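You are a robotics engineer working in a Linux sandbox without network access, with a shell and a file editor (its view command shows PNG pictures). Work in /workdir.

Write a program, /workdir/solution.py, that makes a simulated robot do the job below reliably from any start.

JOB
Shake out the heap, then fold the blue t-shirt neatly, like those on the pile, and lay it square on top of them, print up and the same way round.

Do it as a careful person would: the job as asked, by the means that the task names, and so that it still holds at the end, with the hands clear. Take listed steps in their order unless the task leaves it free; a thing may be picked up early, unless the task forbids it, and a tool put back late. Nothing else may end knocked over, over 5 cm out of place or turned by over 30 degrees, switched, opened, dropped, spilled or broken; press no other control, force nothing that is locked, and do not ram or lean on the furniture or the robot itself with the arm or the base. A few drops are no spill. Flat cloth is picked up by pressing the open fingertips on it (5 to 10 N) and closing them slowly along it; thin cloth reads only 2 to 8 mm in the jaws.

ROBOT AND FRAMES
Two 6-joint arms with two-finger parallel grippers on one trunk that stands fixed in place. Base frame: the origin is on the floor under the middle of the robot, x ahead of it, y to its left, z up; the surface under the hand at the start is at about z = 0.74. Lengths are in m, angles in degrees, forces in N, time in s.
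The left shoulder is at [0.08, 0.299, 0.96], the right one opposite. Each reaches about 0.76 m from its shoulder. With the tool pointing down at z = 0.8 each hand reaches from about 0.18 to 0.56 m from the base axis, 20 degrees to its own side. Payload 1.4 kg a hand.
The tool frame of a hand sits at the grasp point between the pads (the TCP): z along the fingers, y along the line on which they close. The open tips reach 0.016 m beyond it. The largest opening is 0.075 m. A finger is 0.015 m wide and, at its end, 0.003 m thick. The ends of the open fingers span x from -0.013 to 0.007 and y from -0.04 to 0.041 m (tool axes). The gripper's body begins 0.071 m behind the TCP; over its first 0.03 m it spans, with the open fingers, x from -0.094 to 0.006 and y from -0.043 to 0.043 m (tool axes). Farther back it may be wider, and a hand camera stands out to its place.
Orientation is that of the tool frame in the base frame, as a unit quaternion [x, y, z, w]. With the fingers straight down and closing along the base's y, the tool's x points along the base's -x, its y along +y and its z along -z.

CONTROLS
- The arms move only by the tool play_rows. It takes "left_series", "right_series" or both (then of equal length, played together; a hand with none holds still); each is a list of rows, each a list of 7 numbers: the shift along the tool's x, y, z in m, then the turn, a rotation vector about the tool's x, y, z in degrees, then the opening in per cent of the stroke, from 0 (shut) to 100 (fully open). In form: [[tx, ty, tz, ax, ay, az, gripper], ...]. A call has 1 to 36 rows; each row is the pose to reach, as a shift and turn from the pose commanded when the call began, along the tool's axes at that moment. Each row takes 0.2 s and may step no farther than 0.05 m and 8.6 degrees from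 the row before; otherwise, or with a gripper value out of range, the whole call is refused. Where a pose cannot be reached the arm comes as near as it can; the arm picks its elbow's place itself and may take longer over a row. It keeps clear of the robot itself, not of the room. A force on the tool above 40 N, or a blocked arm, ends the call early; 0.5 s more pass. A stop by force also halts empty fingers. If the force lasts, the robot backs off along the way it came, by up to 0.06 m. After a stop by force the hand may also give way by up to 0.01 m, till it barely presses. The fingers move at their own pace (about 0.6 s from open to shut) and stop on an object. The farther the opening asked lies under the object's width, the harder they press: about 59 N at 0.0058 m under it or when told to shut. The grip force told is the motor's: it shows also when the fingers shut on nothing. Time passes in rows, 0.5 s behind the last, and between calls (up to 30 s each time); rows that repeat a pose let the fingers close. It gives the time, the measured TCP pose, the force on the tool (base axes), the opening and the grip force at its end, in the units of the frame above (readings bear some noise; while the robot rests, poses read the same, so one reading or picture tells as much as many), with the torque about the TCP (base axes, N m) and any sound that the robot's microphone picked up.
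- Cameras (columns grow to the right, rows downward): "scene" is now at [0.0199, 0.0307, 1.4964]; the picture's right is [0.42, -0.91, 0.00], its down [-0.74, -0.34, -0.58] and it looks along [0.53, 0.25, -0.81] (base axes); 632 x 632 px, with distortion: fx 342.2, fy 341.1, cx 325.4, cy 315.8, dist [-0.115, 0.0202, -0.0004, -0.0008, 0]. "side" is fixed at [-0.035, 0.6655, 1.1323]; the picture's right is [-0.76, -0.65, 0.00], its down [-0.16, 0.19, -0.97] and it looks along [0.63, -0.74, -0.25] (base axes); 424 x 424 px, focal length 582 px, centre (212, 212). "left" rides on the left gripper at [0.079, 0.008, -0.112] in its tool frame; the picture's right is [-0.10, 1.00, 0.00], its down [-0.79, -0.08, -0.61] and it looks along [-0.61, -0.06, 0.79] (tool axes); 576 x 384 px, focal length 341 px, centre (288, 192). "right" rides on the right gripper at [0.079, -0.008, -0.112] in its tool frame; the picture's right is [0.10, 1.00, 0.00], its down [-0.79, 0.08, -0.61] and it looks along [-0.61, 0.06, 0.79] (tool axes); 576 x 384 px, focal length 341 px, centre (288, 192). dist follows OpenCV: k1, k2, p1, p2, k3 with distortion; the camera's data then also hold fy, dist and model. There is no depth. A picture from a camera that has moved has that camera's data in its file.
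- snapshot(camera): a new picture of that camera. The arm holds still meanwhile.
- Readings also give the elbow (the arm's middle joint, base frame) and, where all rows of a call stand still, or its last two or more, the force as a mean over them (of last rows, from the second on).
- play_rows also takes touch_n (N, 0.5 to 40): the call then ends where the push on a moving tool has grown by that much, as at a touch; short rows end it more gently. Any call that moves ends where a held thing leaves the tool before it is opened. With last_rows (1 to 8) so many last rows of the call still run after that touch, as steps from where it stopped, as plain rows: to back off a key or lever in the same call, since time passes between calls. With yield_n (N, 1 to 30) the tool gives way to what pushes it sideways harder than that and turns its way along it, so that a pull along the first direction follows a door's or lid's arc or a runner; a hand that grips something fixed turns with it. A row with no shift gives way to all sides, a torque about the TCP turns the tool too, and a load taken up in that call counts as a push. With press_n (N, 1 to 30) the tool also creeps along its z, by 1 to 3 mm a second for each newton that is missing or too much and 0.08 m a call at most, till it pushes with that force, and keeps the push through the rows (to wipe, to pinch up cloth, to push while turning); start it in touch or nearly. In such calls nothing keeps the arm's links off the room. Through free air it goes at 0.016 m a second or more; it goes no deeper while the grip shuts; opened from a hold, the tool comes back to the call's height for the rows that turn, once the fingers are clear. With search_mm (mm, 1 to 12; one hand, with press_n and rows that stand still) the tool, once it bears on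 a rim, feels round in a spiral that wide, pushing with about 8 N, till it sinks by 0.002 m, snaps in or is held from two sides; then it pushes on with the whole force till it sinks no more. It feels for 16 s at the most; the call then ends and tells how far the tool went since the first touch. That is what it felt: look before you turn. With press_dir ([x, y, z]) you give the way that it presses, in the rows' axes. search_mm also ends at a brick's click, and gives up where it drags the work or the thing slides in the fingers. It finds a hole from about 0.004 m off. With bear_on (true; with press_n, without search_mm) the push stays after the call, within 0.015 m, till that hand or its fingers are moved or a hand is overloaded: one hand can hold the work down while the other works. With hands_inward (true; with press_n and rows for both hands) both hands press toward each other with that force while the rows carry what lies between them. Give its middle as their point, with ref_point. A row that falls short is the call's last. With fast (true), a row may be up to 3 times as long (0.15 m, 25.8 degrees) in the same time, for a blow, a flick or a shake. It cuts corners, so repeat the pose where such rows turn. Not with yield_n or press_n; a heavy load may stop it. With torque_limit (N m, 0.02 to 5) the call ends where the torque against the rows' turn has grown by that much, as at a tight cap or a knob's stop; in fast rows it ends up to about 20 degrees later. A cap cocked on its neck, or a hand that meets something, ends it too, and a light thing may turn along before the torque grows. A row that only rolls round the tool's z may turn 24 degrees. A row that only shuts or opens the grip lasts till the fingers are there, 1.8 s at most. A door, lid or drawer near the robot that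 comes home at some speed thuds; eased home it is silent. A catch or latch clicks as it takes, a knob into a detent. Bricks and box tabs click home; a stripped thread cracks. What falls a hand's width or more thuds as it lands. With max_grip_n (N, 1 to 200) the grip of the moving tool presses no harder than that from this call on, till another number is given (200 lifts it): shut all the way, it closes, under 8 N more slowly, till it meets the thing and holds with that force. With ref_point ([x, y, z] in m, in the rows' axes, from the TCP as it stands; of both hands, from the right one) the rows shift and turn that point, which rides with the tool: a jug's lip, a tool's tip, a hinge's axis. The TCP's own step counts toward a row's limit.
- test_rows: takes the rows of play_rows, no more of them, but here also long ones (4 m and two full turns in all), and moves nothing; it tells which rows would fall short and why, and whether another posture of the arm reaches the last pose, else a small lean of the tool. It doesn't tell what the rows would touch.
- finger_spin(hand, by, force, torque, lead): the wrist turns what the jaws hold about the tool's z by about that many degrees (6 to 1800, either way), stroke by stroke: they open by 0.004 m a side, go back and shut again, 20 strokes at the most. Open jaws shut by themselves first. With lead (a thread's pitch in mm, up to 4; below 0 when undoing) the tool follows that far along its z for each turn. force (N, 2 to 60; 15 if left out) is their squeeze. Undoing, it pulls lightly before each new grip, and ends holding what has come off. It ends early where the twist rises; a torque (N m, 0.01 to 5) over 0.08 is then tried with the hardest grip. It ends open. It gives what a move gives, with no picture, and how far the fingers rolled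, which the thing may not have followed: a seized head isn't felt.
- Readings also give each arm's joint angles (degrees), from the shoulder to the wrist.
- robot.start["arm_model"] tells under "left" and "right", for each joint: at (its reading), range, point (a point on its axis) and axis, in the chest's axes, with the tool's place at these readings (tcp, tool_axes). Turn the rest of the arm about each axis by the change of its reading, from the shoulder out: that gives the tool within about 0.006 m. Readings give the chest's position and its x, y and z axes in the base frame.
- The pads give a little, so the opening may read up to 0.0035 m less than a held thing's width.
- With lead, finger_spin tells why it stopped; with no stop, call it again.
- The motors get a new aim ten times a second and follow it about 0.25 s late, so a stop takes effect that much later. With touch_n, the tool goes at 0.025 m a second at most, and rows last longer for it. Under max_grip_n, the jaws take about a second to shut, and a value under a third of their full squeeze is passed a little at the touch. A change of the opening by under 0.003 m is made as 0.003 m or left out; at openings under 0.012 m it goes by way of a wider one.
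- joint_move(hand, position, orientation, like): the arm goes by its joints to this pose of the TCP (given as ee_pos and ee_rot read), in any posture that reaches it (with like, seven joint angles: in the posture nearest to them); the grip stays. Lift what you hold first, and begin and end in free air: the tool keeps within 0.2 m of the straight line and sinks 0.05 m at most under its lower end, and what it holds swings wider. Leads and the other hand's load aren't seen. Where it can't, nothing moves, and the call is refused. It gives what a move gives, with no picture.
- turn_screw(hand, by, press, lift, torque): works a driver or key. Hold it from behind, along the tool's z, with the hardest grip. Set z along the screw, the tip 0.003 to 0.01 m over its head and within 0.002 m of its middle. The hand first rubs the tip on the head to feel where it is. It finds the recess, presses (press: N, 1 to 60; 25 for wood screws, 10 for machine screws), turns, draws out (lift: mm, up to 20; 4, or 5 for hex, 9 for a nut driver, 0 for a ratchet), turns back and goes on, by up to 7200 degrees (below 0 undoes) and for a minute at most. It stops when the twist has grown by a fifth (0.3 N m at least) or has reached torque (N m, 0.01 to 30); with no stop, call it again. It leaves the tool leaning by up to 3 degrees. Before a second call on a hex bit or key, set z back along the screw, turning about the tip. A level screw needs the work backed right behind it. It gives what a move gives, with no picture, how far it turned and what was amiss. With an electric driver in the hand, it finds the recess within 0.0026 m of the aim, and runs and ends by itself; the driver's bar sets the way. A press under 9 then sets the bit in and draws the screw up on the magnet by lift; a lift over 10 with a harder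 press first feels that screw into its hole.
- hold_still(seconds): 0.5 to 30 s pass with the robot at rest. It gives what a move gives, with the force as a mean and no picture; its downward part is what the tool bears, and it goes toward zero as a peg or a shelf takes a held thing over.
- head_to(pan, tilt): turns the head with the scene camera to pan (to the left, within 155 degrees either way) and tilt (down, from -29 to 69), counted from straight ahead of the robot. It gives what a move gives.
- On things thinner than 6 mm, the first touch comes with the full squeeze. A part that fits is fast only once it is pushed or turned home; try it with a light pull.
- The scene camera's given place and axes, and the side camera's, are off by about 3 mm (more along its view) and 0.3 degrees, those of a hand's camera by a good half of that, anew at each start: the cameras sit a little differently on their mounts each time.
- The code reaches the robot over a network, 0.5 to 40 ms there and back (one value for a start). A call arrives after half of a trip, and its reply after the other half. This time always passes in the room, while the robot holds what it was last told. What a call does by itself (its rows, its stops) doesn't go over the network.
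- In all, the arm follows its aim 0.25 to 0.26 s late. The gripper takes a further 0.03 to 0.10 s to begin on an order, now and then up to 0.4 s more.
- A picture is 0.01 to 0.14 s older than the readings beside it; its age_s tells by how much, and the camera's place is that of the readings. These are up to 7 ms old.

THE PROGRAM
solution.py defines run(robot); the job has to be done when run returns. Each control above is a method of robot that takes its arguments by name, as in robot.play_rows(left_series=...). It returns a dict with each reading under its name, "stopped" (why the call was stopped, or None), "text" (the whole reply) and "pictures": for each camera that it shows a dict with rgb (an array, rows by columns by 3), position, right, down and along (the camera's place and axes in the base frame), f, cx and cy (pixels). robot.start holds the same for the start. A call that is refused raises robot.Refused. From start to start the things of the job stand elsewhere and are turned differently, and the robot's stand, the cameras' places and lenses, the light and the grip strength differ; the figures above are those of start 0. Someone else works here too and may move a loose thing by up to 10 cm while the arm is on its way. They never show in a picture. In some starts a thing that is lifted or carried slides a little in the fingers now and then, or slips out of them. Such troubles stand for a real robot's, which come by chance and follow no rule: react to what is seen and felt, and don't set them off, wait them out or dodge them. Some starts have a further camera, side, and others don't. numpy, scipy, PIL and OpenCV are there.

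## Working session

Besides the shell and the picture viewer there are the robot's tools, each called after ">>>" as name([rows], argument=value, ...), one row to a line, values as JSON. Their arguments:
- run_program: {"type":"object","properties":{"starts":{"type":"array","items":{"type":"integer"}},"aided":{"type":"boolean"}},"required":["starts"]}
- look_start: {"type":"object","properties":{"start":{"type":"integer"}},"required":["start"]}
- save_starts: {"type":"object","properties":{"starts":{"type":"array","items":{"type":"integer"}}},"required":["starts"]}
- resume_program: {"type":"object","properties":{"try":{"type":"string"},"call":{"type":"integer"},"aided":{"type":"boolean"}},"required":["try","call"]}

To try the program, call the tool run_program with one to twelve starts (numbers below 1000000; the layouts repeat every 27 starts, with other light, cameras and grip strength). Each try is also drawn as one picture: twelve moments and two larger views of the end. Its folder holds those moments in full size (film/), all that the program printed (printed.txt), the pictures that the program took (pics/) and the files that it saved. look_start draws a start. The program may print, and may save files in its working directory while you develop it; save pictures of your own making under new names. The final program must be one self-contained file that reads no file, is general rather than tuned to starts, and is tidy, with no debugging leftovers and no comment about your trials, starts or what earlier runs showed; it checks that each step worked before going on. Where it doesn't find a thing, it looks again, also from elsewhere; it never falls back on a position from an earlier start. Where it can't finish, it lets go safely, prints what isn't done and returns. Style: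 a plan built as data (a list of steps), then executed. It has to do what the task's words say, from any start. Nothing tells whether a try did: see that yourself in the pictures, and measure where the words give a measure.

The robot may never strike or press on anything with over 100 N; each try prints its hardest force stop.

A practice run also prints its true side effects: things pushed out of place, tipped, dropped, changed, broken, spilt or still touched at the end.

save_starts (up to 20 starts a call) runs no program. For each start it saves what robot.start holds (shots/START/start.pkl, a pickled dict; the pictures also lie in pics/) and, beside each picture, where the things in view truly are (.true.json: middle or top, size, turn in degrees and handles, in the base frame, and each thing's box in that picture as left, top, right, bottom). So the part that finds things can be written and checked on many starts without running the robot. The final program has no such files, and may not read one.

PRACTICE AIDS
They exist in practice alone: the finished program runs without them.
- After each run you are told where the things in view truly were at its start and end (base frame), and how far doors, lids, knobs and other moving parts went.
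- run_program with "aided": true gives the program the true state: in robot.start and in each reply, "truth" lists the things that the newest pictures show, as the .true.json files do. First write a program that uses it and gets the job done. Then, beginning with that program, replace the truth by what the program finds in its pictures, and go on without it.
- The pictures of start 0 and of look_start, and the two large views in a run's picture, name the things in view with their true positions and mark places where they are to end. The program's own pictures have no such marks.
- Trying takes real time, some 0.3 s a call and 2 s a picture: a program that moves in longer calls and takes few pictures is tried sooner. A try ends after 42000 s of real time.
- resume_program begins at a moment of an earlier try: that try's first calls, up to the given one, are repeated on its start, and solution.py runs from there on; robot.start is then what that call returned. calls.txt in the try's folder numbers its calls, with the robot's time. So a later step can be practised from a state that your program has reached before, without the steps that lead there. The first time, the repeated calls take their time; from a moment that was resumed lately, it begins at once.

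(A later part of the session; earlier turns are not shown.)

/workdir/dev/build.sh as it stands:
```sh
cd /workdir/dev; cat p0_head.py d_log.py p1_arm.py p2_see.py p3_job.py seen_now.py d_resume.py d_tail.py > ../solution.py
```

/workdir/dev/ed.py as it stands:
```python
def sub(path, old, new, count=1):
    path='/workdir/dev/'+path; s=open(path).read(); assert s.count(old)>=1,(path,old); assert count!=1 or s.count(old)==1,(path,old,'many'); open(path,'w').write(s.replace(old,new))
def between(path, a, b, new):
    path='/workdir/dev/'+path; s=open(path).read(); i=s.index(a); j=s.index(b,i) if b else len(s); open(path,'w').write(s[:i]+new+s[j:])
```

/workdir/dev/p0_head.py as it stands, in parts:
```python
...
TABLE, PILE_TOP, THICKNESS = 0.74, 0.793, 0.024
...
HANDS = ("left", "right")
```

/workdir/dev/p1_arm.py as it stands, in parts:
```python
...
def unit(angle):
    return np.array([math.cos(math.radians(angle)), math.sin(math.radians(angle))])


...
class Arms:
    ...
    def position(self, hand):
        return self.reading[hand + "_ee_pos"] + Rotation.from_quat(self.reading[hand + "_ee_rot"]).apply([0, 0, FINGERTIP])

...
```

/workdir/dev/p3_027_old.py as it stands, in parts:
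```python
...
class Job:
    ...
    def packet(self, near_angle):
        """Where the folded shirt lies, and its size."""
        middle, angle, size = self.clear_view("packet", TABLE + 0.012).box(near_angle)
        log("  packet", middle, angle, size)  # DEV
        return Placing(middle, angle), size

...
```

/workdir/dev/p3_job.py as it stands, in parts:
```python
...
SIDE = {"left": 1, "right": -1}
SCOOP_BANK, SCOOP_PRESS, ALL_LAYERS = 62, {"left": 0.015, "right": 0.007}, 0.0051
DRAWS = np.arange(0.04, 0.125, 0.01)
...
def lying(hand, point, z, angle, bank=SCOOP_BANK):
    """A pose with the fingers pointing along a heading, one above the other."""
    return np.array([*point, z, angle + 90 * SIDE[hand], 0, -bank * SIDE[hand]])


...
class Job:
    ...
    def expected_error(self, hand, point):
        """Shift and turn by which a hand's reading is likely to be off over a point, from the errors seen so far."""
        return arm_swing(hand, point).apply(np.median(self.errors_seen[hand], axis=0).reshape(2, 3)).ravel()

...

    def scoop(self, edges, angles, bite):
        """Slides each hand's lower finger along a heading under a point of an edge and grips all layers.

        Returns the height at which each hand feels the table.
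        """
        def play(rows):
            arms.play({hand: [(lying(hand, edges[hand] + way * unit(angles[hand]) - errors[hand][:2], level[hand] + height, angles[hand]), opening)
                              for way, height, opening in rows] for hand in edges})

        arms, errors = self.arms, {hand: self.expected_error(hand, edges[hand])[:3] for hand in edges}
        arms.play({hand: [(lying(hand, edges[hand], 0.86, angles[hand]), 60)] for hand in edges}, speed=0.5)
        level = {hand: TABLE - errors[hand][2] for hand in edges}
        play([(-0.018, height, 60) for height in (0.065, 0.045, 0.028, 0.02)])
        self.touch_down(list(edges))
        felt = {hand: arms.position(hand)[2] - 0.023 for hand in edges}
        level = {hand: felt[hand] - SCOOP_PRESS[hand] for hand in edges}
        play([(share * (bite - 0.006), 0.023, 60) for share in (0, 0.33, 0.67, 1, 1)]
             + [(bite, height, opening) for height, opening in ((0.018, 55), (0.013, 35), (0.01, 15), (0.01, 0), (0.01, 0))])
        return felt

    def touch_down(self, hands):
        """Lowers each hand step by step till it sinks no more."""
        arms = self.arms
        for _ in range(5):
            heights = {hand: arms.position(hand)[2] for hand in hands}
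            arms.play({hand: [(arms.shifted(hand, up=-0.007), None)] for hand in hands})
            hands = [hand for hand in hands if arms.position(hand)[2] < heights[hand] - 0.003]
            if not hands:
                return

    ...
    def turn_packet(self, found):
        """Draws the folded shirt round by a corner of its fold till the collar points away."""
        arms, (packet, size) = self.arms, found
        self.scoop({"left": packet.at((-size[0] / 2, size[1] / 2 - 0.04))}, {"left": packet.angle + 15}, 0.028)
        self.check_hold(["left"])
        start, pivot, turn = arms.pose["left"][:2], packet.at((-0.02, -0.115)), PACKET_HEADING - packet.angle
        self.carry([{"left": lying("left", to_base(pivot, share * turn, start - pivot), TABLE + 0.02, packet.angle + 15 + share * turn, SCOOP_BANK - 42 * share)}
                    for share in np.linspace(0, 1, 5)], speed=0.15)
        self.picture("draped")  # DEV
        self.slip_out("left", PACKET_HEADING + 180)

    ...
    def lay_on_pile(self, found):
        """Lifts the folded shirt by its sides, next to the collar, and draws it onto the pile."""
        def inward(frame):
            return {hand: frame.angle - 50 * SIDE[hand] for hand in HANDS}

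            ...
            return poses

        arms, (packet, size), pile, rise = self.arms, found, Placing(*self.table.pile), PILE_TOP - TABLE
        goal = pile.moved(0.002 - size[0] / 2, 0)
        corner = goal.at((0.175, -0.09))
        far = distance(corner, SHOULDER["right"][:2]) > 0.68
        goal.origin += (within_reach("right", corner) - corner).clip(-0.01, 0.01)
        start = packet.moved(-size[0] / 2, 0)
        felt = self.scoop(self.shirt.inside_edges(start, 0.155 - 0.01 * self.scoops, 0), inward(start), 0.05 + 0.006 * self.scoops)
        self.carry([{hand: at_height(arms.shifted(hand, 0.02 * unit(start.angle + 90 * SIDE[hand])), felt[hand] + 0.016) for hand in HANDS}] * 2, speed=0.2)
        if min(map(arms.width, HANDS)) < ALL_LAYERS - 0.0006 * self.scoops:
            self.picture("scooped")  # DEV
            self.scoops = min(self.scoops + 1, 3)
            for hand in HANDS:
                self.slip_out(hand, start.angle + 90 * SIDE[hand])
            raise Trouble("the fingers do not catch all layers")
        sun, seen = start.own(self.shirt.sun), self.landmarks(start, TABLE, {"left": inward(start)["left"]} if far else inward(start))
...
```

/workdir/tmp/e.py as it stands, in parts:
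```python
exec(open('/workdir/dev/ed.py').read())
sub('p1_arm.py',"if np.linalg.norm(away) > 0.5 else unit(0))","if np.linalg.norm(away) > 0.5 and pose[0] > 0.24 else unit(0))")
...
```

```bash
cd /workdir; cat runs/036_start181/log.txt | cut -c1-200; S=400 C=4 python3 dev/all.py 036 "heap,scooped,final" 181
```

```text
STEP find the pile and the shirt t 224.4
  #1 joint_move 225.1
  #2 joint_move 225.9
  #4 LOOK survey {'centre': [0.441, 0.102, 0.752], 'top_z': 0.776, 'own_corners': [[0.573, 0.102, 0.748], [0.535, 0.028, 0.75], [0.443, 0.118, 0.745], [0.433, 0.072, 0.751]], 'lies_open': 0.28, 'neck'
  station 0.31600000000000006 -0.07199999999999984 88.0 [0.043 0.062 0.074 0.092 0.15  0.129 0.055 0.332 0.076 0.353 0.095 0.036 0.411 0.073 0.42  0.057 0.349 0.09  0.476]
  station 0.4600000000000002 0.37600000000000056 -88.0 [0.054 0.03  0.054 0.062 0.092 0.127 0.184 0.024 0.375 0.028 0.101 0.136 0.116 0.09  0.427]
  station 0.41200000000000014 0.3280000000000005 -76.0 [0.05  0.123 0.074 0.055 0.028 0.035 0.019 0.103 0.032 0.436 0.015 0.332 0.35  0.017]
  pile (array([ 0.465, -0.301]), -0.0547219789229193)
  #5 LOOK heap {'centre': [0.441, 0.102, 0.752], 'top_z': 0.776, 'own_corners': [[0.573, 0.102, 0.748], [0.535, 0.028, 0.75], [0.443, 0.118, 0.745], [0.433, 0.072, 0.751]], 'lies_open': 0.28, 'neck': 
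  packet [0.446 0.098] -19.642087750143947 [0.222 0.213] fill 0.96 out 0.005 [-0.055  0.007]
STEP lay it on the pile t 225.9
  #6 t=229.8 real=1270 rows=7
      l [0.523 0.183 0.86 ] y20 t0 b-62 err=[-2  2 -2] F=[-8 -1  2] w=45.6
      r [ 0.453 -0.015  0.86 ] y-60 t0 b62 err=[-8  0 -6] F=[-3 -2  4] w=45.6
  #7 t=231.3 real=1271 rows=5
      l [0.514 0.201 0.76 ] y20 t0 b-62 err=[3 0 7] F=[0 0 2] w=45.6
      r [ 0.442 -0.022  0.768] y-60 t0 b62 err=[-6  0 -2] F=[-2  0  5] w=45.6
  #8 t=232.0 real=1271 rows=1
      l [0.514 0.201 0.753] y20 t0 b-62 err=[2 0 7] F=[-4  0  4] w=45.2
      r [ 0.442 -0.022  0.761] y-60 t0 b62 err=[-6  0  0] F=[-3 -1  5] w=45.6
  #9 t=232.8 real=1272 rows=1
      l [0.514 0.201 0.746] y20 t0 b-62 err=[ 3 -1 14] F=[-5  0  6] w=45.2
      r [ 0.442 -0.022  0.754] y-60 t0 b62 err=[-5  0  0] F=[-2 -1  5] w=45.6
  #10 t=233.5 real=1272 rows=1
      r [ 0.442 -0.022  0.747] y-60 t0 b62 err=[-3  1  5] F=[-2  0  6] w=45.2
  #11 t=241.2 real=1360 rows=10
      l [0.537 0.138 0.732] y20 t0 b-62 err=[ 1  0 13] F=[-6  1  4] w=6.8
      r [0.501 0.012 0.732] y-60 t0 b62 err=[1 2 9] F=[-2 -2  5] w=4.1
  #12 t=242.2 real=1375 rows=2
      l [0.544 0.156 0.753] y20 t0 b-62 err=[-3 -6 -5] F=[-4 -3 -1] w=6.8
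      r [ 0.494 -0.007  0.745] y-60 t0 b62 err=[ 1  5 -3] F=[ 3  1 -5] w=4.1
  #13 LOOK scooped {'centre': [0.449, 0.096, 0.753], 'top_z': 0.778, 'own_corners': [[0.576, 0.093, 0.748], [0.53, 0.011, 0.749], [0.452, 0.11, 0.745], [0.44, 0.064, 0.752]], 'lies_open': 0.28, 'neck'
  #14 t=244.2 real=1396 rows=7
      l [0.571 0.232 0.805] y20 t0 b-62 err=[ 8  2 -3] F=[-5 -2  0] w=22.8
  #15 t=246.5 real=1414 rows=9
      r [ 0.467 -0.082  0.797] y-60 t0 b62 err=[ -1  -4 -13] F=[ 3  2 -4] w=22.1
TROUBLE the fingers do not catch all layers
  #16 t=249.0 real=1416 rows=7
      l [0.17  0.55  0.965] y60 t5 b0 err=[ 2  0 -4] F=[-1 -3 -2] w=37.7
      r [ 0.17  -0.55   0.965] y-60 t5 b0 err=[1 1 1] F=[-3  7 -4] w=38.1
  #17 LOOK final {'centre': [0.448, 0.094, 0.752], 'top_z': 0.776, 'own_corners': [[0.58, 0.083, 0.748], [0.53, 0.006, 0.749], [0.451, 0.109, 0.745], [0.438, 0.062, 0.752]], 'lies_open': 0.28, 'neck':
  packet [0.453 0.092] -26.531225759969878 [0.22  0.218] fill 0.97 out 0.005 [-0.053  0.005]
STEP lay it on the pile t 249.0
  #18 t=251.5 real=1418 rows=6
      l [0.533 0.174 0.86 ] y13 t0 b-62 err=[-6 -3  0] F=[-8 -3  1] w=43.9
      r [ 0.436 -0.021  0.86 ] y-67 t0 b62 err=[-10   0  -2] F=[-2 -3  5] w=44.2
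  #19 t=253.1 real=1420 rows=5
      l [0.525 0.192 0.76 ] y13 t0 b-62 err=[-4 -1  3] F=[-7 -2  2] w=43.9
      r [ 0.424 -0.027  0.768] y-67 t0 b62 err=[-8 -1 -3] F=[-2  0  4] w=44.2
  #20 t=253.8 real=1420 rows=1
      l [0.525 0.192 0.753] y13 t0 b-62 err=[-2 -1  8] F=[-7 -2  5] w=43.9
      r [ 0.424 -0.027  0.761] y-67 t0 b62 err=[-6  0 -1] F=[-2  0  5] w=44.2
  #21 t=254.5 real=1421 rows=1
      r [ 0.424 -0.027  0.754] y-67 t0 b62 err=[-5  0 -1] F=[-2  0  5] w=44.2
  #22 t=255.2 real=1421 rows=1
      r [ 0.424 -0.027  0.747] y-67 t0 b62 err=[-3  1  6] F=[-3 -2  7] w=43.9
  #23 t=258.8 real=1451 rows=10
      l [0.542 0.12  0.733] y13 t0 b-62 err=[ 2  2 14] F=[-8  1  6] w=6.8
      r [0.492 0.003 0.733] y-67 t0 b62 err=[ 1  2 11] F=[-3 -2  5] w=4.1
  #24 t=259.7 real=1463 rows=2
      l [0.551 0.138 0.754] y13 t0 b-62 err=[-2 -5  1] F=[-7 -2  2] w=6.8
      r [ 0.483 -0.015  0.746] y-67 t0 b62 err=[ 0  4 -2] F=[ 3  3 -4] w=4.1
  #25 LOOK scooped {'centre': [0.457, 0.086, 0.754], 'top_z': 0.783, 'own_corners': [[0.585, 0.076, 0.748], [0.528, -0.007, 0.749], [0.46, 0.1, 0.745], [0.446, 0.054, 0.751]], 'lies_open': 0.28, 'neck
  #26 t=261.9 real=1486 rows=7
      l [0.587 0.21  0.806] y13 t0 b-62 err=[8 2 7] F=[-11  -3   2] w=22.8
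  #27 t=263.9 real=1500 rows=7
      r [ 0.447 -0.087  0.798] y-67 t0 b62 err=[ 6 -4 -1] F=[ 3  1 -4] w=22.1
TROUBLE the fingers do not catch all layers
  #28 t=265.9 real=1501 rows=6
      l [0.17  0.55  0.965] y60 t5 b0 err=[10 -3 -5] F=[ 0 -2 -3] w=37.7
      r [ 0.17  -0.55   0.965] y-60 t5 b0 err=[11  1  2] F=[-3  4 -3] w=37.1
  #29 LOOK final {'centre': [0.457, 0.084, 0.752], 'top_z': 0.775, 'own_corners': [[0.589, 0.066, 0.748], [0.526, -0.017, 0.749], [0.46, 0.099, 0.745], [0.446, 0.052, 0.752]], 'lies_open': 0.29, 'neck
  packet [0.462 0.081] -30.965686661474884 [0.22  0.223] fill 0.96 out 0.005 [-0.053  0.006]
  packet [0.462 0.081] -30.965686661474884 [0.22  0.223] fill 0.96 out 0.005 [-0.053  0.006]
  collar 3.0 0.0028189607858658955 -0.039999999999999925
  strip [0.519 0.177] -121.0 [0.223 0.22 ] fill 0.96 False
  collar 3.0 0.0028189607858658955 -0.039999999999999925
  strip [0.519 0.177] -121.0 [0.223 0.22 ] fill 0.96 False
  grips {'left': array([0.382, 0.128])} {'left': array([  0.376,   0.132,   0.728, -28.109,   8.   ,   0.   ])} 0.035
STEP spread the shirt t 265.9
  grips {'left': array([0.394, 0.148])} {'left': array([  0.387,   0.151,   0.728, -24.47 ,   8.   ,   0.   ])} 0.035
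  grips {'left': array([0.394, 0.148])} {'left': array([  0.387,   0.151,   0.728, -24.47 ,   8.   ,   0.   ])} 0.035
TIME UP
END 265.9
```

View /workdir/tmp/a.jpg

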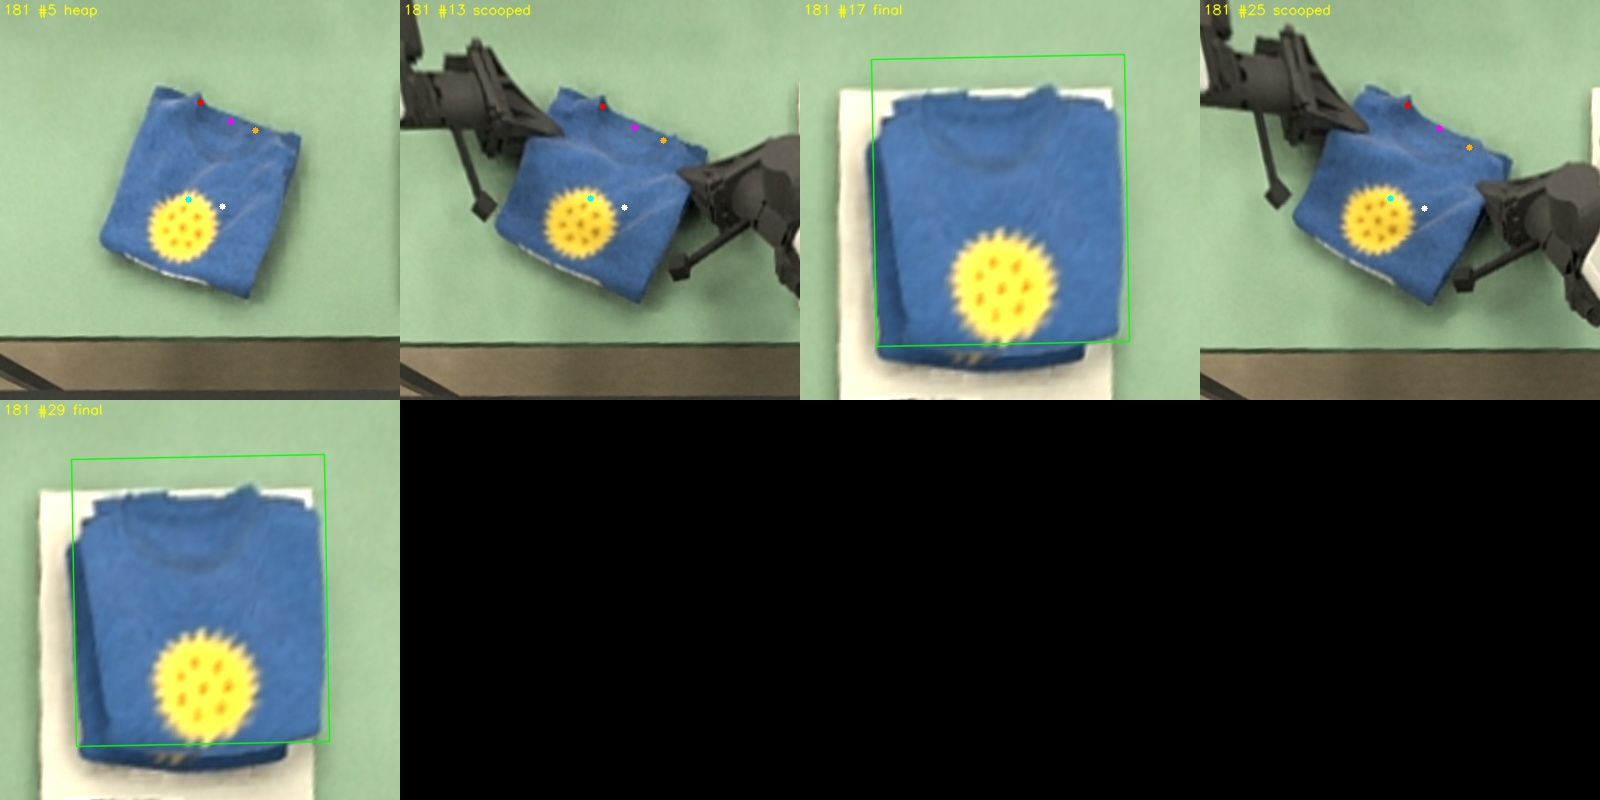

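```bash
cd /workdir && python3 - <<'E'
exec(open('/workdir/dev/ed.py').read())
between('p3_job.py','    def scoop(self, edges, angles, bite):','    def touch_down(','''    def scoop(self, edges, inward, skew, bite):
        """Slides each hand's lower finger inward under a point of an edge, pointing askew to its way, and grips all layers.

        Returns the height at which each hand feels the table.
        """
        def play(rows, speed=0.225):
            arms.play({hand: [(lying(hand, edges[hand] + way * unit(inward[hand]) - errors[hand][:2], level[hand] + height, inward[hand] + skew * SIDE[hand]), opening)
                              for way, height, opening in rows] for hand in edges}, speed)

        arms, errors = self.arms, {hand: self.expected_error(hand, edges[hand])[:3] for hand in edges}
        level = {hand: TABLE - errors[hand][2] for hand in edges}
        play([(-0.016, 0.12, 60)], speed=0.5)
        play([(-0.016, height, 60) for height in (0.065, 0.045, 0.028, 0.018)])
        self.touch_down(list(edges))
        level = {hand: arms.position(hand)[2] - 0.023 for hand in edges}
        play([(share * (bite - 0.005), 0.008, 60) for share in (0, 0.33, 0.67, 1, 1)]
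             + [(bite, height, opening) for height, opening in ((0.003, 55), (-0.002, 35), (-0.005, 15), (-0.005, 0), (-0.005, 0))])
        return level

''')
sub('p3_job.py','''SCOOP_BANK, SCOOP_PRESS, ALL_LAYERS = 62, {"left": 0.015, "right": 0.007}, 0.0051''','''SCOOP_BANK, SCOOP_SKEW, ALL_LAYERS = 62, 40, 0.0051''')
sub('p3_job.py','''{"left": packet.angle + 15}, 0.028)''','''{"left": packet.angle + 15}, 0, 0.028)''')
sub('p3_job.py','''        def inward(frame):
            return {hand: frame.angle - 50 * SIDE[hand] for hand in HANDS}''','''        def inward(frame, skew=SCOOP_SKEW):
            return {hand: frame.angle + (skew - 90) * SIDE[hand] for hand in HANDS}''')
sub('p3_job.py','''0.155 - 0.01 * self.scoops, 0), inward(start), 0.05 + 0.006 * self.scoops)''','''0.172 - 0.01 * self.scoops, 0), inward(start, 0), SCOOP_SKEW, 0.04 + 0.005 * self.scoops)''')
E
sh dev/build.sh; python3 dev/mock2.py 0 pile 2>&1 | tail -3
```

```text
survey ok 2s cpu0.4 d0 a6 g35 | far ok 15s cpu0.2 d0 a27 g35 | near ok 15s cpu0.2 d0 a13 g35 | closer ok 9s cpu0.1 d0 a3 g35 | half ok 24s cpu0.2 d0 a19 g34 | turn ok 17s cpu0.1 d0 a6 g35 | pile ok 32s cpu0.4 d0 a6 g35 | 
LAYOUT 0 flat [0.46 0.38] -88.0 down [0.51 0.35] -76.0 strip [0.41 0.33] -76.0 pile [ 0.5 -0.3] 5
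```

>>> resume_program(try="035_start181", call=135, aided=true)

```text
start 181: the program ran to its end; ended at 284 s after 52 calls; force stops 1, the hardest at 40 N; side effects: none; picture: runs/037_start181/film.png
truly, at the start (base frame, m): blue t-shirt middle [0.5, 0.278, 0.775], its own corners (two of the hem, then the upper outer ends) [[0.496, 0.198, 0.742], [0.477, 0.274, 0.741], [0.598, 0.295, 0.741], [0.427, 0.218, 0.743]], the middle of its top edge [0.553, 0.37, 0.741], 17% lying open; folded blue t-shirt middle [0.465, -0.294, 0.783], turned -89.0 degrees; folded blue t-shirt middle [0.459, -0.289, 0.762], turned -91.0 degrees; shirt board middle [0.455, -0.293, 0.746], turned -90.0 degrees
truly, at the end (base frame, m): blue t-shirt middle [0.459, -0.297, 0.808], its own corners (two of the hem, then the upper outer ends) [[0.523, -0.235, 0.795], [0.567, -0.338, 0.797], [0.458, -0.287, 0.798], [0.449, -0.317, 0.803]], the middle of its top edge [0.565, -0.295, 0.795], 27% lying open; folded blue t-shirt middle [0.465, -0.294, 0.783], turned -89.0 degrees
Could not lay it on the pile: stopped in row 6 (left hand): the force on the tool passed its limit at 40 N (the readings are from after the stop); the commanded pose is now the measured one.
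```

```bash
cd /workdir && sed -n '11,200p' runs/037_start181/log.txt | cut -c1-170 | grep -v "LOOK"; python3 dev/judge.py 037; S=400 C=4 python3 dev/all.py 037 "scooped,hanging,placed held,placed held:side,final" 181
```

```text
STEP lay it on the pile t 225.9
  #6 t=229.3 real=5 rows=6
      l [0.541 0.192 0.86 ] y20 t0 b-62 err=[-4  7 -4] F=[-3 -1  0] w=45.6
      r [ 0.469 -0.034  0.868] y-60 t0 b62 err=[-30  -7 -33] F=[-1  1  0] w=45.6
  #7 t=230.9 real=6 rows=5
      l [0.541 0.192 0.758] y20 t0 b-62 err=[3 0 7] F=[-1  0  2] w=45.6
      r [ 0.469 -0.034  0.766] y-60 t0 b62 err=[-7  0 -3] F=[-3  0  5] w=45.6
  #8 t=231.6 real=7 rows=1
      l [0.541 0.192 0.751] y20 t0 b-62 err=[4 1 9] F=[-4  0  4] w=45.2
      r [ 0.469 -0.034  0.759] y-60 t0 b62 err=[-5  1  0] F=[-3 -1  5] w=45.6
  #9 t=232.3 real=7 rows=1
      l [0.541 0.192 0.744] y20 t0 b-62 err=[ 4 -1 16] F=[-6  0  6] w=45.2
      r [ 0.469 -0.034  0.752] y-60 t0 b62 err=[-6  0  0] F=[-2 -1  5] w=45.6
  #10 t=233.1 real=8 rows=1
      r [ 0.469 -0.034  0.745] y-60 t0 b62 err=[-4  1  6] F=[-5 -2  8] w=45.2
  #11 t=234.8 real=16 rows=10 STOP=stopped in row 6 (left hand): the force on the tool passed its limit at 40 N (the readings are from after the stop); the commanded pose
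      l [0.528 0.155 0.745] y20 t0 b-62 err=[12 11 12] F=[-3 -2  0] w=41.1
      r [0.482 0.003 0.736] y-60 t0 b62 err=[ 9 10 16] F=[1 1 0] w=41.1
      TEXT ['stops so far: 1, the hardest at 40 N', 'stopped in row 6 (left hand): the force on the tool passed its limit at 40 N (the readings are from after the stop); 
TROUBLE stopped in row 6 (left hand): the force on the tool passed its limit at 40 N (the readings are from after the stop); the commanded pose is now the measured one
  #12 t=237.1 real=29 rows=8
      l [0.17  0.55  0.965] y60 t5 b0 err=[13  5 -1] F=[-2 -6 -4] w=39.1
      r [ 0.17  -0.55   0.965] y-60 t5 b0 err=[7 0 0] F=[-2  5 -4] w=38.4
      TEXT ['stops so far: 1, the hardest at 40 N']
  #13 joint_move 237.9
  #14 joint_move 238.6
  packet [0.446 0.1  ] -19.508414433120308 [0.22  0.214] fill 0.97 out 0.007 [-0.055  0.006]
STEP lay it on the pile t 238.6
  #16 t=241.3 real=33 rows=7
      l [0.542 0.195 0.86 ] y20 t0 b-62 err=[-5  2 -1] F=[-8 -4  1] w=44.9
      r [ 0.47  -0.03   0.868] y-60 t0 b62 err=[-7 -3  0] F=[-4 -3  3] w=44.2
      TEXT ['stops so far: 1, the hardest at 40 N']
  #17 t=242.9 real=34 rows=5
      l [0.542 0.195 0.758] y20 t0 b-62 err=[-2  2  4] F=[-4  0  3] w=44.9
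      r [ 0.47  -0.03   0.766] y-60 t0 b62 err=[-6 -1 -4] F=[-3 -3  5] w=44.2
      TEXT ['stops so far: 1, the hardest at 40 N']
  #18 t=243.6 real=35 rows=1
      l [0.542 0.195 0.751] y20 t0 b-62 err=[0 2 9] F=[-8 -2  5] w=44.9
      r [ 0.47  -0.03   0.759] y-60 t0 b62 err=[-5 -1  0] F=[-3 -1  5] w=44.2
      TEXT ['stops so far: 1, the hardest at 40 N']
  #19 t=244.4 real=35 rows=1
      r [ 0.47  -0.03   0.752] y-60 t0 b62 err=[-6 -1 -1] F=[-3 -2  6] w=44.2
      TEXT ['stops so far: 1, the hardest at 40 N']
  #20 t=245.1 real=36 rows=1
      r [ 0.47  -0.03   0.745] y-60 t0 b62 err=[-3  1  6] F=[-3 -2  7] w=44.2
      TEXT ['stops so far: 1, the hardest at 40 N']
  #21 t=252.8 real=121 rows=10
      l [0.523 0.142 0.732] y20 t0 b-62 err=[ 6 -1 15] F=[-3  0  6] w=7.1
      r [0.489 0.022 0.723] y-60 t0 b62 err=[ 5  2 16] F=[-2 -4  5] w=6.5
      TEXT ['stops so far: 1, the hardest at 40 N']
  #22 t=253.8 real=133 rows=2
      l [0.529 0.161 0.753] y20 t0 b-62 err=[-3 -4 -5] F=[-1 -2 -1] w=7.1
      r [0.482 0.004 0.744] y-60 t0 b62 err=[ 1  3 -2] F=[ 2  2 -6] w=6.5
      TEXT ['stops so far: 1, the hardest at 40 N']
  held {'left': array([0.167, 0.084]), 'right': array([ 0.176, -0.072])} due {'left': array([0.167, 0.088]), 'right': array([ 0.176, -0.091]), 'sun': array([0.055, 0.006]
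  #24 t=256.7 real=173 rows=11
      l [0.431 0.191 0.995] y20 t0 b-62 err=[  4   3 -12] F=[ 0 -2 -4] w=7.1
      r [0.378 0.043 0.995] y-60 t0 b62 err=[ 1  4 -3] F=[ 0  0 -4] w=6.5
      TEXT ['stops so far: 1, the hardest at 40 N']
  #25 t=260.1 real=208 rows=14
      l [ 0.332 -0.217  0.995] y40 t0 b-62 err=[-5  3  2] F=[-3  7 -3] w=6.8
      r [ 0.332 -0.373  0.995] y-40 t0 b62 err=[-2  5  0] F=[-2  7 -2] w=6.5
      TEXT ['stops so far: 1, the hardest at 40 N']
  #27 t=263.0 real=237 rows=12
      l [ 0.524 -0.217  0.82 ] y40 t0 b-74 err=[-6  2 -2] F=[-6  5  4] w=6.8
      r [ 0.532 -0.373  0.811] y-40 t0 b74 err=[-8  2 -1] F=[-6  5  3] w=6.5
      TEXT ['stops so far: 1, the hardest at 40 N']
  #28 t=264.0 real=248 rows=2
      l [ 0.53  -0.218  0.804] y40 t0 b-74 err=[-7 -4  7] F=[-6  3  4] w=6.8
      r [ 0.54  -0.375  0.795] y-40 t-6 b74 err=[10 -2  5] F=[-4  6  3] w=6.5
      TEXT ['stops so far: 1, the hardest at 40 N']
  #29 t=264.7 real=256 rows=1
      l [ 0.53  -0.218  0.797] y40 t0 b-74 err=[-5 -3  6] F=[-8  4  5] w=6.8
      r [ 0.54  -0.375  0.788] y-40 t-6 b74 err=[1 3 7] F=[-6  8  3] w=6.5
      TEXT ['stops so far: 1, the hardest at 40 N']
  #30 t=265.4 real=265 rows=1
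      l [ 0.53  -0.218  0.79 ] y40 t0 b-74 err=[-4 -4 11] F=[-7  5  6] w=6.8
      r [ 0.54  -0.375  0.781] y-40 t-6 b74 err=[-1  3  8] F=[-6  8  5] w=6.5
      TEXT ['stops so far: 1, the hardest at 40 N']
  #31 t=266.2 real=274 rows=1
      r [ 0.54  -0.375  0.774] y-40 t-6 b74 err=[-1  4 11] F=[-6  7  6] w=6.5
      TEXT ['stops so far: 1, the hardest at 40 N']
  #32 t=266.9 real=284 rows=1
      r [ 0.54  -0.375  0.767] y-40 t-6 b74 err=[ 0  4 16] F=[-6  7  5] w=6.5
      TEXT ['stops so far: 1, the hardest at 40 N']
  off {'left': array([  2., -14.]), 'right': array([ 6., -9.]), 'sun': array([  6., -16.])}
  #35 t=269.4 real=313 rows=9
      l [ 0.351 -0.217  0.979] y40 t0 b-62 err=[ 1 -8  2] F=[ 3 -7  0] w=6.8
      r [ 0.352 -0.373  0.979] y-40 t0 b62 err=[12 -4  0] F=[ 3 -4  0] w=6.5
      TEXT ['stops so far: 1, the hardest at 40 N']
  #36 t=270.6 real=323 rows=3
      l [ 0.326 -0.2    0.995] y40 t0 b-62 err=[ 3 -4 -1] F=[ 4 -4 -1] w=6.8
      r [ 0.326 -0.357  0.995] y-40 t0 b62 err=[ 6 -1  1] F=[ 4 -4  0] w=6.5
      TEXT ['stops so far: 1, the hardest at 40 N']
  #38 t=273.5 real=350 rows=12
      l [ 0.522 -0.203  0.82 ] y40 t0 b-74 err=[-8 -1 -2] F=[-5  3  4] w=6.8
      r [ 0.527 -0.364  0.811] y-40 t0 b74 err=[-8  2 -2] F=[-6  4  3] w=6.5
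      TEXT ['stops so far: 1, the hardest at 40 N']
  #39 t=274.5 real=361 rows=2
      l [ 0.53  -0.202  0.804] y40 t0 b-74 err=[-8 -7  7] F=[-6  4  4] w=6.8
      r [ 0.535 -0.366  0.795] y-40 t-6 b74 err=[8 0 5] F=[-4  6  3] w=6.5
      TEXT ['stops so far: 1, the hardest at 40 N']
  #40 t=275.2 real=370 rows=1
      l [ 0.53  -0.202  0.797] y40 t0 b-74 err=[-7 -5  7] F=[-6  4  5] w=6.8
      r [ 0.535 -0.366  0.788] y-40 t-6 b74 err=[0 4 6] F=[-6  8  3] w=6.5
      TEXT ['stops so far: 1, the hardest at 40 N']
  #41 t=276.0 real=381 rows=1
      l [ 0.53  -0.202  0.79 ] y40 t0 b-74 err=[-6 -5 10] F=[-6  4  5] w=6.8
      r [ 0.535 -0.366  0.781] y-40 t-6 b74 err=[-1  4  8] F=[-6  8  5] w=6.5
      TEXT ['stops so far: 1, the hardest at 40 N']
  #42 t=276.8 real=390 rows=1
      l [ 0.53  -0.202  0.783] y40 t0 b-74 err=[-5 -6 13] F=[-6  4  5] w=6.8
      r [ 0.535 -0.366  0.774] y-40 t-6 b74 err=[-1  5 11] F=[-6  6  6] w=6.5
      TEXT ['stops so far: 1, the hardest at 40 N']
  #43 t=277.5 real=399 rows=1
      l [ 0.53  -0.202  0.776] y40 t0 b-74 err=[-3 -7 18] F=[-6  4  6] w=6.8
      r [ 0.535 -0.366  0.767] y-40 t-6 b74 err=[ 0  5 16] F=[-6  6  6] w=6.5
      TEXT ['stops so far: 1, the hardest at 40 N']
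  off {'left': array([-4.,  4.]), 'right': array([-1.,  2.]), 'sun': array([ 6., -1.])}
  #46 t=279.7 real=423 rows=7
      r [ 0.535 -0.446  0.845] y-46 t-6 b74 err=[ -4   6 -17] F=[  6 -10  -4] w=22.4
      TEXT ['stops so far: 1, the hardest at 40 N']
  #48 t=281.6 real=441 rows=7
      l [ 0.53  -0.122  0.856] y40 t0 b-74 err=[  4   2 -13] F=[ 5 -3 -2] w=22.8
      TEXT ['stops so far: 1, the hardest at 40 N']
  #51 t=284.3 real=446 rows=8
      l [0.17  0.55  0.965] y60 t5 b0 err=[-1 -4 -5] F=[-2 -6 -3] w=37.7
      r [ 0.17  -0.55   0.965] y-60 t5 b0 err=[ 4 -5  2] F=[ 2 -4  3] w=38.1
      TEXT ['stops so far: 1, the hardest at 40 N']
  stack overhang 0.010 sun 0.0060 [0.001 0.002]
END 284.3
037_start181
   final corners [[-149, 335], [-76, 531], [63, 264], [137, 459]] neck [ 88 354] hem [[115, 394], [78, 324]] high -16 mean -41
   placed held corners [[-95, -126], [-103, 90], [93, -117], [90, 92]] neck [ 99 -19] hem [[81, 61], [105, -55]] high 38 mean 14
   placed held corners [[-105, -110], [-104, 107], [87, -107], [90, 105]] neck [94 -7] hem [[59, 58], [100, -47]] high 38 mean 14
   placed held corners [[-104, -110], [-105, 107], [102, -97], [91, 106]] neck [99 -3] hem [[60, 58], [101, -46]] high 40 mean 15
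   placed held corners [[-104, -110], [-105, 107], [102, -98], [91, 104]] neck [100  -3] hem [[59, 58], [101, -46]] high 39 mean 15
   final corners [[-104, -110], [-105, 107], [102, -98], [91, 104]] neck [100  -3] hem [[59, 58], [101, -46]] high 39 mean 15
```

View /workdir/tmp/a.jpg

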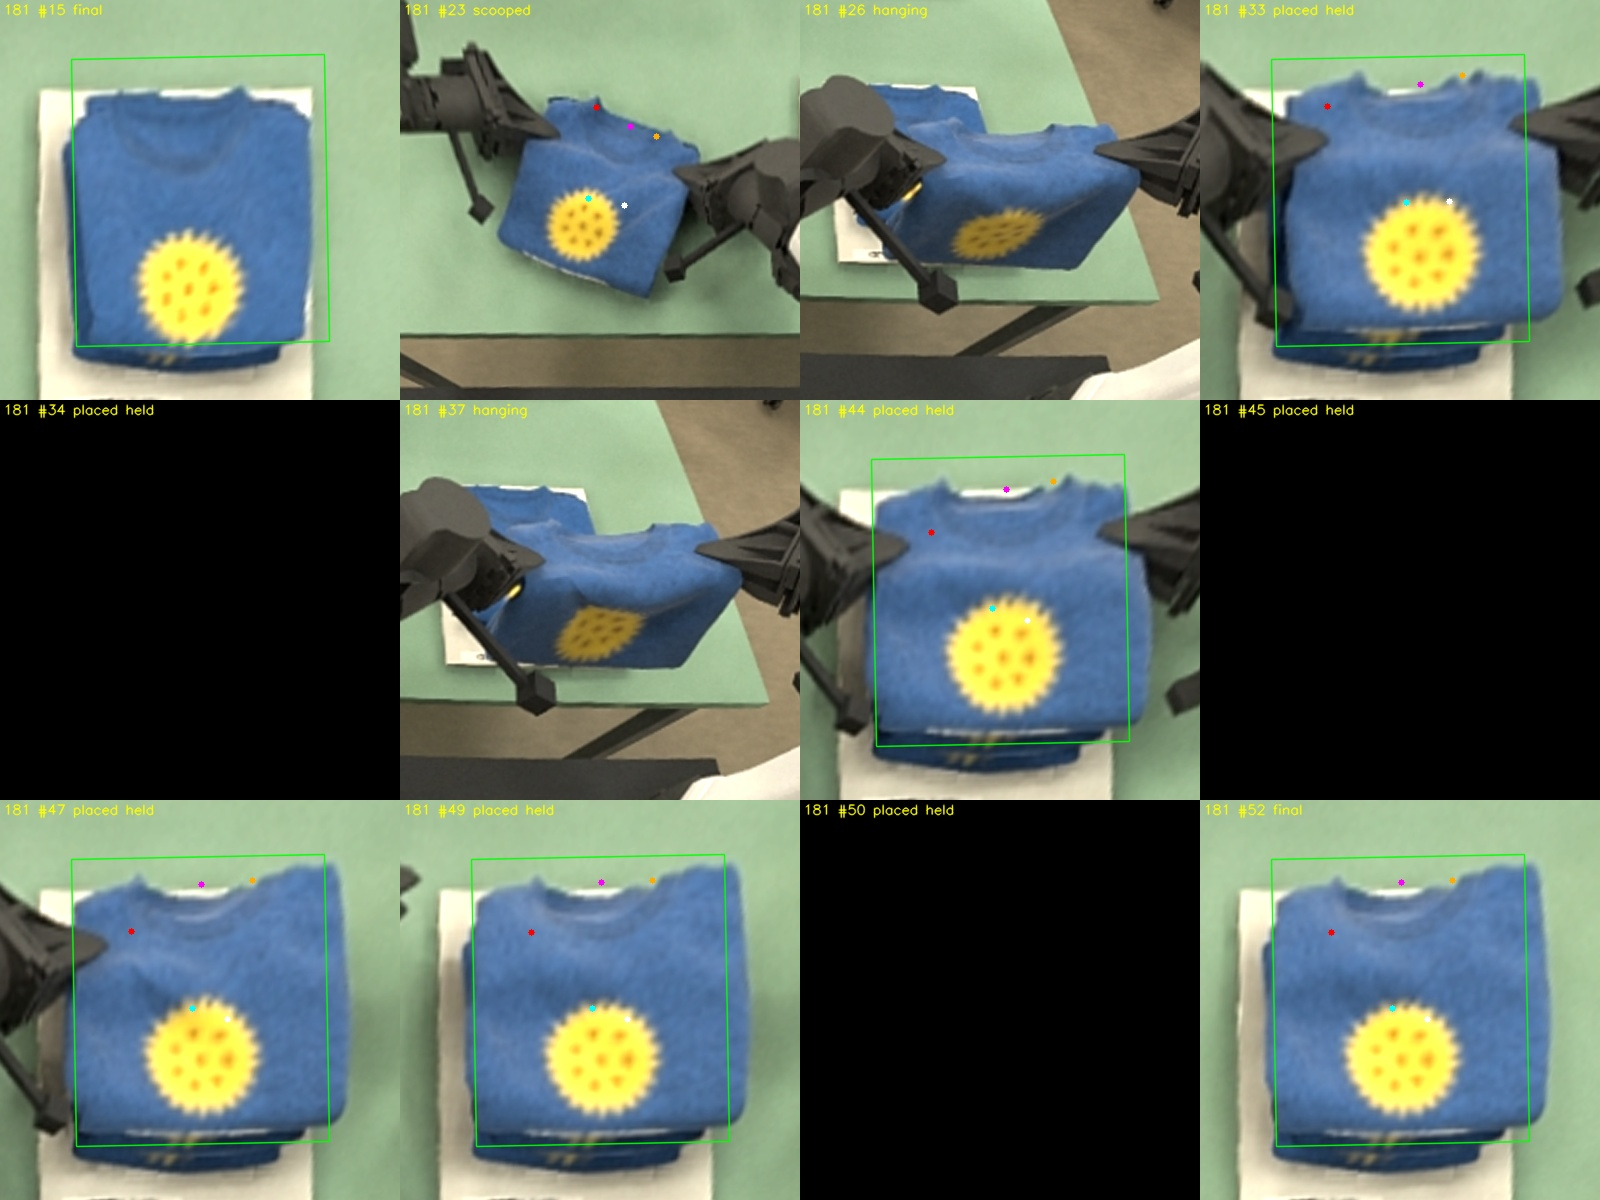

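```bash
cd /workdir && grep -B16 -A4 "STOP=" runs/035_start182/log.txt | cut -c1-190 | grep -v LOOK | head -60; grep -h "STOP=" runs/03[57]_*/log.txt | cut -c1-130; cat dev/pinches.py | head -30
```

```text
      l [ 0.606 -0.008  0.809] y-61 t44 b0 err=[ 6 -1 -6] F=[10 -5  0] w=37.1
      r [ 0.325 -0.072  0.822] y-43 t8 b0 err=[ 9  1 -7] F=[ 0 -1  0] w=37.1
  #70 t=153.6 real=1848 rows=8
      l [0.17  0.55  0.965] y60 t5 b0 err=[11  7 -4] F=[-3  0 -1] w=37.1
      r [ 0.17  -0.55   0.965] y-60 t5 b0 err=[ 5 -4 -4] F=[-1  3 -3] w=37.1
STEP turn it on its back t 153.6
  grips {'left': array([0.246, 0.286]), 'right': array([ 0.348, -0.08 ])} {'left': array([  0.238,   0.285,   0.726, -81.811,   5.   ,   0.   ]), 'right': array([  0.346,  -0.082,   0.729, 1
  #72 t=157.0 real=1852 rows=13
      l [0.238 0.285 0.79 ] y-82 t5 b0 err=[1 2 4] F=[0 1 3] w=37.1
      r [ 0.346 -0.082  0.79 ] y104 t5 b0 err=[1 1 8] F=[1 0 2] w=37.1
  located [ 9. -5. -7.] [0.6 0.8 1.4] cost 81 [324]
  located [ 0.  2. -8.] [ 0.1 -0.4  2.1] cost 74 [276]
  grips {'left': array([0.246, 0.286]), 'right': array([ 0.348, -0.08 ])} {'left': array([  0.233,   0.292,   0.732, -81.811,   2.   ,   0.   ]), 'right': array([  0.345,  -0.085,   0.733, 1
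  #75 t=158.8 real=1861 rows=7 STOP=stopped in row 6 (left hand): the force on the tool passed its limit at 40 N (the readings are from after the stop); the commanded pose is now the measure
      l [0.233 0.292 0.737] y-82 t2 b0 err=[-7  2  2] F=[ 0 -1  3] w=37.4
      r [ 0.345 -0.085  0.737] y104 t5 b0 err=[2 2 6] F=[2 1 0] w=37.1
      TEXT ['stops so far: 1, the hardest at 40 N', 'stopped in row 6 (left hand): the force on the tool passed its limit at 40 N (the readings are from after the stop); the commanded pose i
TROUBLE stopped in row 6 (left hand): the force on the tool passed its limit at 40 N (the readings are from after the stop); the commanded pose is now the measured one
--
      r [ 0.17  -0.55   0.965] y-60 t5 b0 err=[ 1 -1  4] F=[-2  2 -3] w=37.1
      TEXT ['stops so far: 1, the hardest at 40 N']
  #77 joint_move 162.3
  #78 joint_move 163.0
STEP turn it on its back t 163.0
  grips {'left': array([0.246, 0.286]), 'right': array([ 0.35 , -0.082])} {'left': array([  0.235,   0.287,   0.728, -81.736,   2.   ,   0.   ]), 'right': array([  0.347,  -0.085,   0.73 , 1
  #80 t=166.4 real=1875 rows=13
      l [0.235 0.287 0.79 ] y-82 t2 b0 err=[-1 -1  4] F=[0 0 2] w=37.1
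      r [ 0.347 -0.085  0.79 ] y104 t5 b0 err=[ 4 -1  9] F=[0 1 3] w=37.1
      TEXT ['stops so far: 1, the hardest at 40 N']
  located [ 9. -6. -5.] [0.2 1.3 1.6] cost 90 [332]
  located [ 1.  0. -6.] [ 0. -1.  2.] cost 23 [239]
  grips {'left': array([0.246, 0.286]), 'right': array([ 0.35 , -0.082])} {'left': array([  0.233,   0.293,   0.731, -81.736,  -1.   ,   0.   ]), 'right': array([  0.346,  -0.085,   0.732, 1
  #83 t=168.8 real=1895 rows=7 STOP=stopped in row 7 (left hand): the force on the tool passed its limit at 52 N (the readings are from after the stop); the commanded pose is now the measure
      l [0.233 0.293 0.737] y-82 t-1 b0 err=[-2  3  3] F=[0 0 0] w=25.9
      r [ 0.346 -0.085  0.737] y104 t5 b0 err=[5 1 6] F=[1 1 1] w=6.6
      TEXT ['stops so far: 2, the hardest at 52 N', 'stopped in row 7 (left hand): the force on the tool passed its limit at 52 N (the readings are from after the stop); the commanded pose i
TROUBLE stopped in row 7 (left hand): the force on the tool passed its limit at 52 N (the readings are from after the stop); the commanded pose is now the measured one
  #150 t=273.0 real=2942 rows=6 STOP=stopped in row 6 (right hand): the force on the tool passed its limit at 40 N (the readings a
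  #136 t=221.3 real=2183 rows=6 STOP=stopped in row 6 (right hand): the force on the tool passed its limit at 40 N (the readings a
  #152 t=243.9 real=2290 rows=6 STOP=stopped in row 6 (right hand): the force on the tool passed its limit at 40 N (the readings a
  #162 t=275.7 real=2772 rows=10 STOP=stopped in row 4 (right hand): the force on the tool passed its limit at 40 N (the readings 
  #170 t=285.6 real=2786 rows=10 STOP=stopped in row 4 (right hand): the force on the tool passed its limit at 40 N (the readings 
  #176 t=293.5 real=2795 rows=6 STOP=stopped in row 6 (right hand): the force on the tool passed its limit at 40 N (the readings a
  #75 t=158.8 real=1861 rows=7 STOP=stopped in row 6 (left hand): the force on the tool passed its limit at 40 N (the readings are
  #83 t=168.8 real=1895 rows=7 STOP=stopped in row 7 (left hand): the force on the tool passed its limit at 52 N (the readings are
  #11 t=234.8 real=16 rows=10 STOP=stopped in row 6 (left hand): the force on the tool passed its limit at 40 N (the readings are 
exec(open('/workdir/dev/lab.py').read())
rows=[]
for run in sys.argv[1].split(','):
  for d in rundirs(run):
    if not os.path.exists(d+'/moves.pkl'): continue
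    for m in pickle.load(open(d+'/moves.pkl','rb')):
        R=m['rows']; r=m['r']
        if len(R)<2 or r['stopped']: continue
        for h in R[-1]:
            if R[-1][h][6]==0 and R[-2][h][6]>10:
                c=R[-1][h]; rot=Rotation.from_quat(r[h+'_ee_rot']); tip=r[h+'_ee_pos']+rot.apply([0,0,0.016]); e=to_local(c[:2],c[3],tip[:2])
                away=c[:2]-SHOULDER[h][:2]
                rows.append((d.split('/')[-1],m['n'],h[0],np.linalg.norm(away),wrap(c[3]-heading(away)),c[4],R[-2][h][6],np.degrees(np.arcsin(rot.apply([0,1,0])[2])),e[0]*1000,e[1]*1000,tip[2],r[h+'_wrist_force'][2],r[h+'_gripper_width']*1000))
A=np.array([r[3:] for r in rows]); H=np.array([r[2] for r in rows]); miss=A[:,-1]<0.7
print(len(rows),miss.sum())
for r in rows:
    if r[-1]<0.7: print('%s #%d %s d%.2f yaw%4.0f t%3.0f o%3.0f bank%5.1f along%4.0f lat%4.0f z%.3f F%3.0f w%.1f'%r)
for h in 'lr':
  for name,sel in (('near',(A[:,0]<0.45)&(abs(A[:,1])<60)),('mid',(A[:,0]>=0.45)&(A[:,0]<0.6)),('far',A[:,0]>=0.6),('sideways',abs(A[:,1])>=60)):
    k=sel&(H==h)
    if k.any(): print(h,name,k.sum(),'miss',miss[k].sum(),'mean',A[k][:,4:].mean(0).round(3),'sd',A[k][:,4:].std(0).round(3))
if len(sys.argv)>2:
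  for r in sorted(rows,key=lambda r:r[5]):
    if r[5]>=float(sys.argv[2]): print('%s #%d %s d%.2f yaw%4.0f t%3.0f o%3.0f bank%5.1f along%4.0f lat%4.0f z%.3f F%3.0f w%.1f'%r)
```

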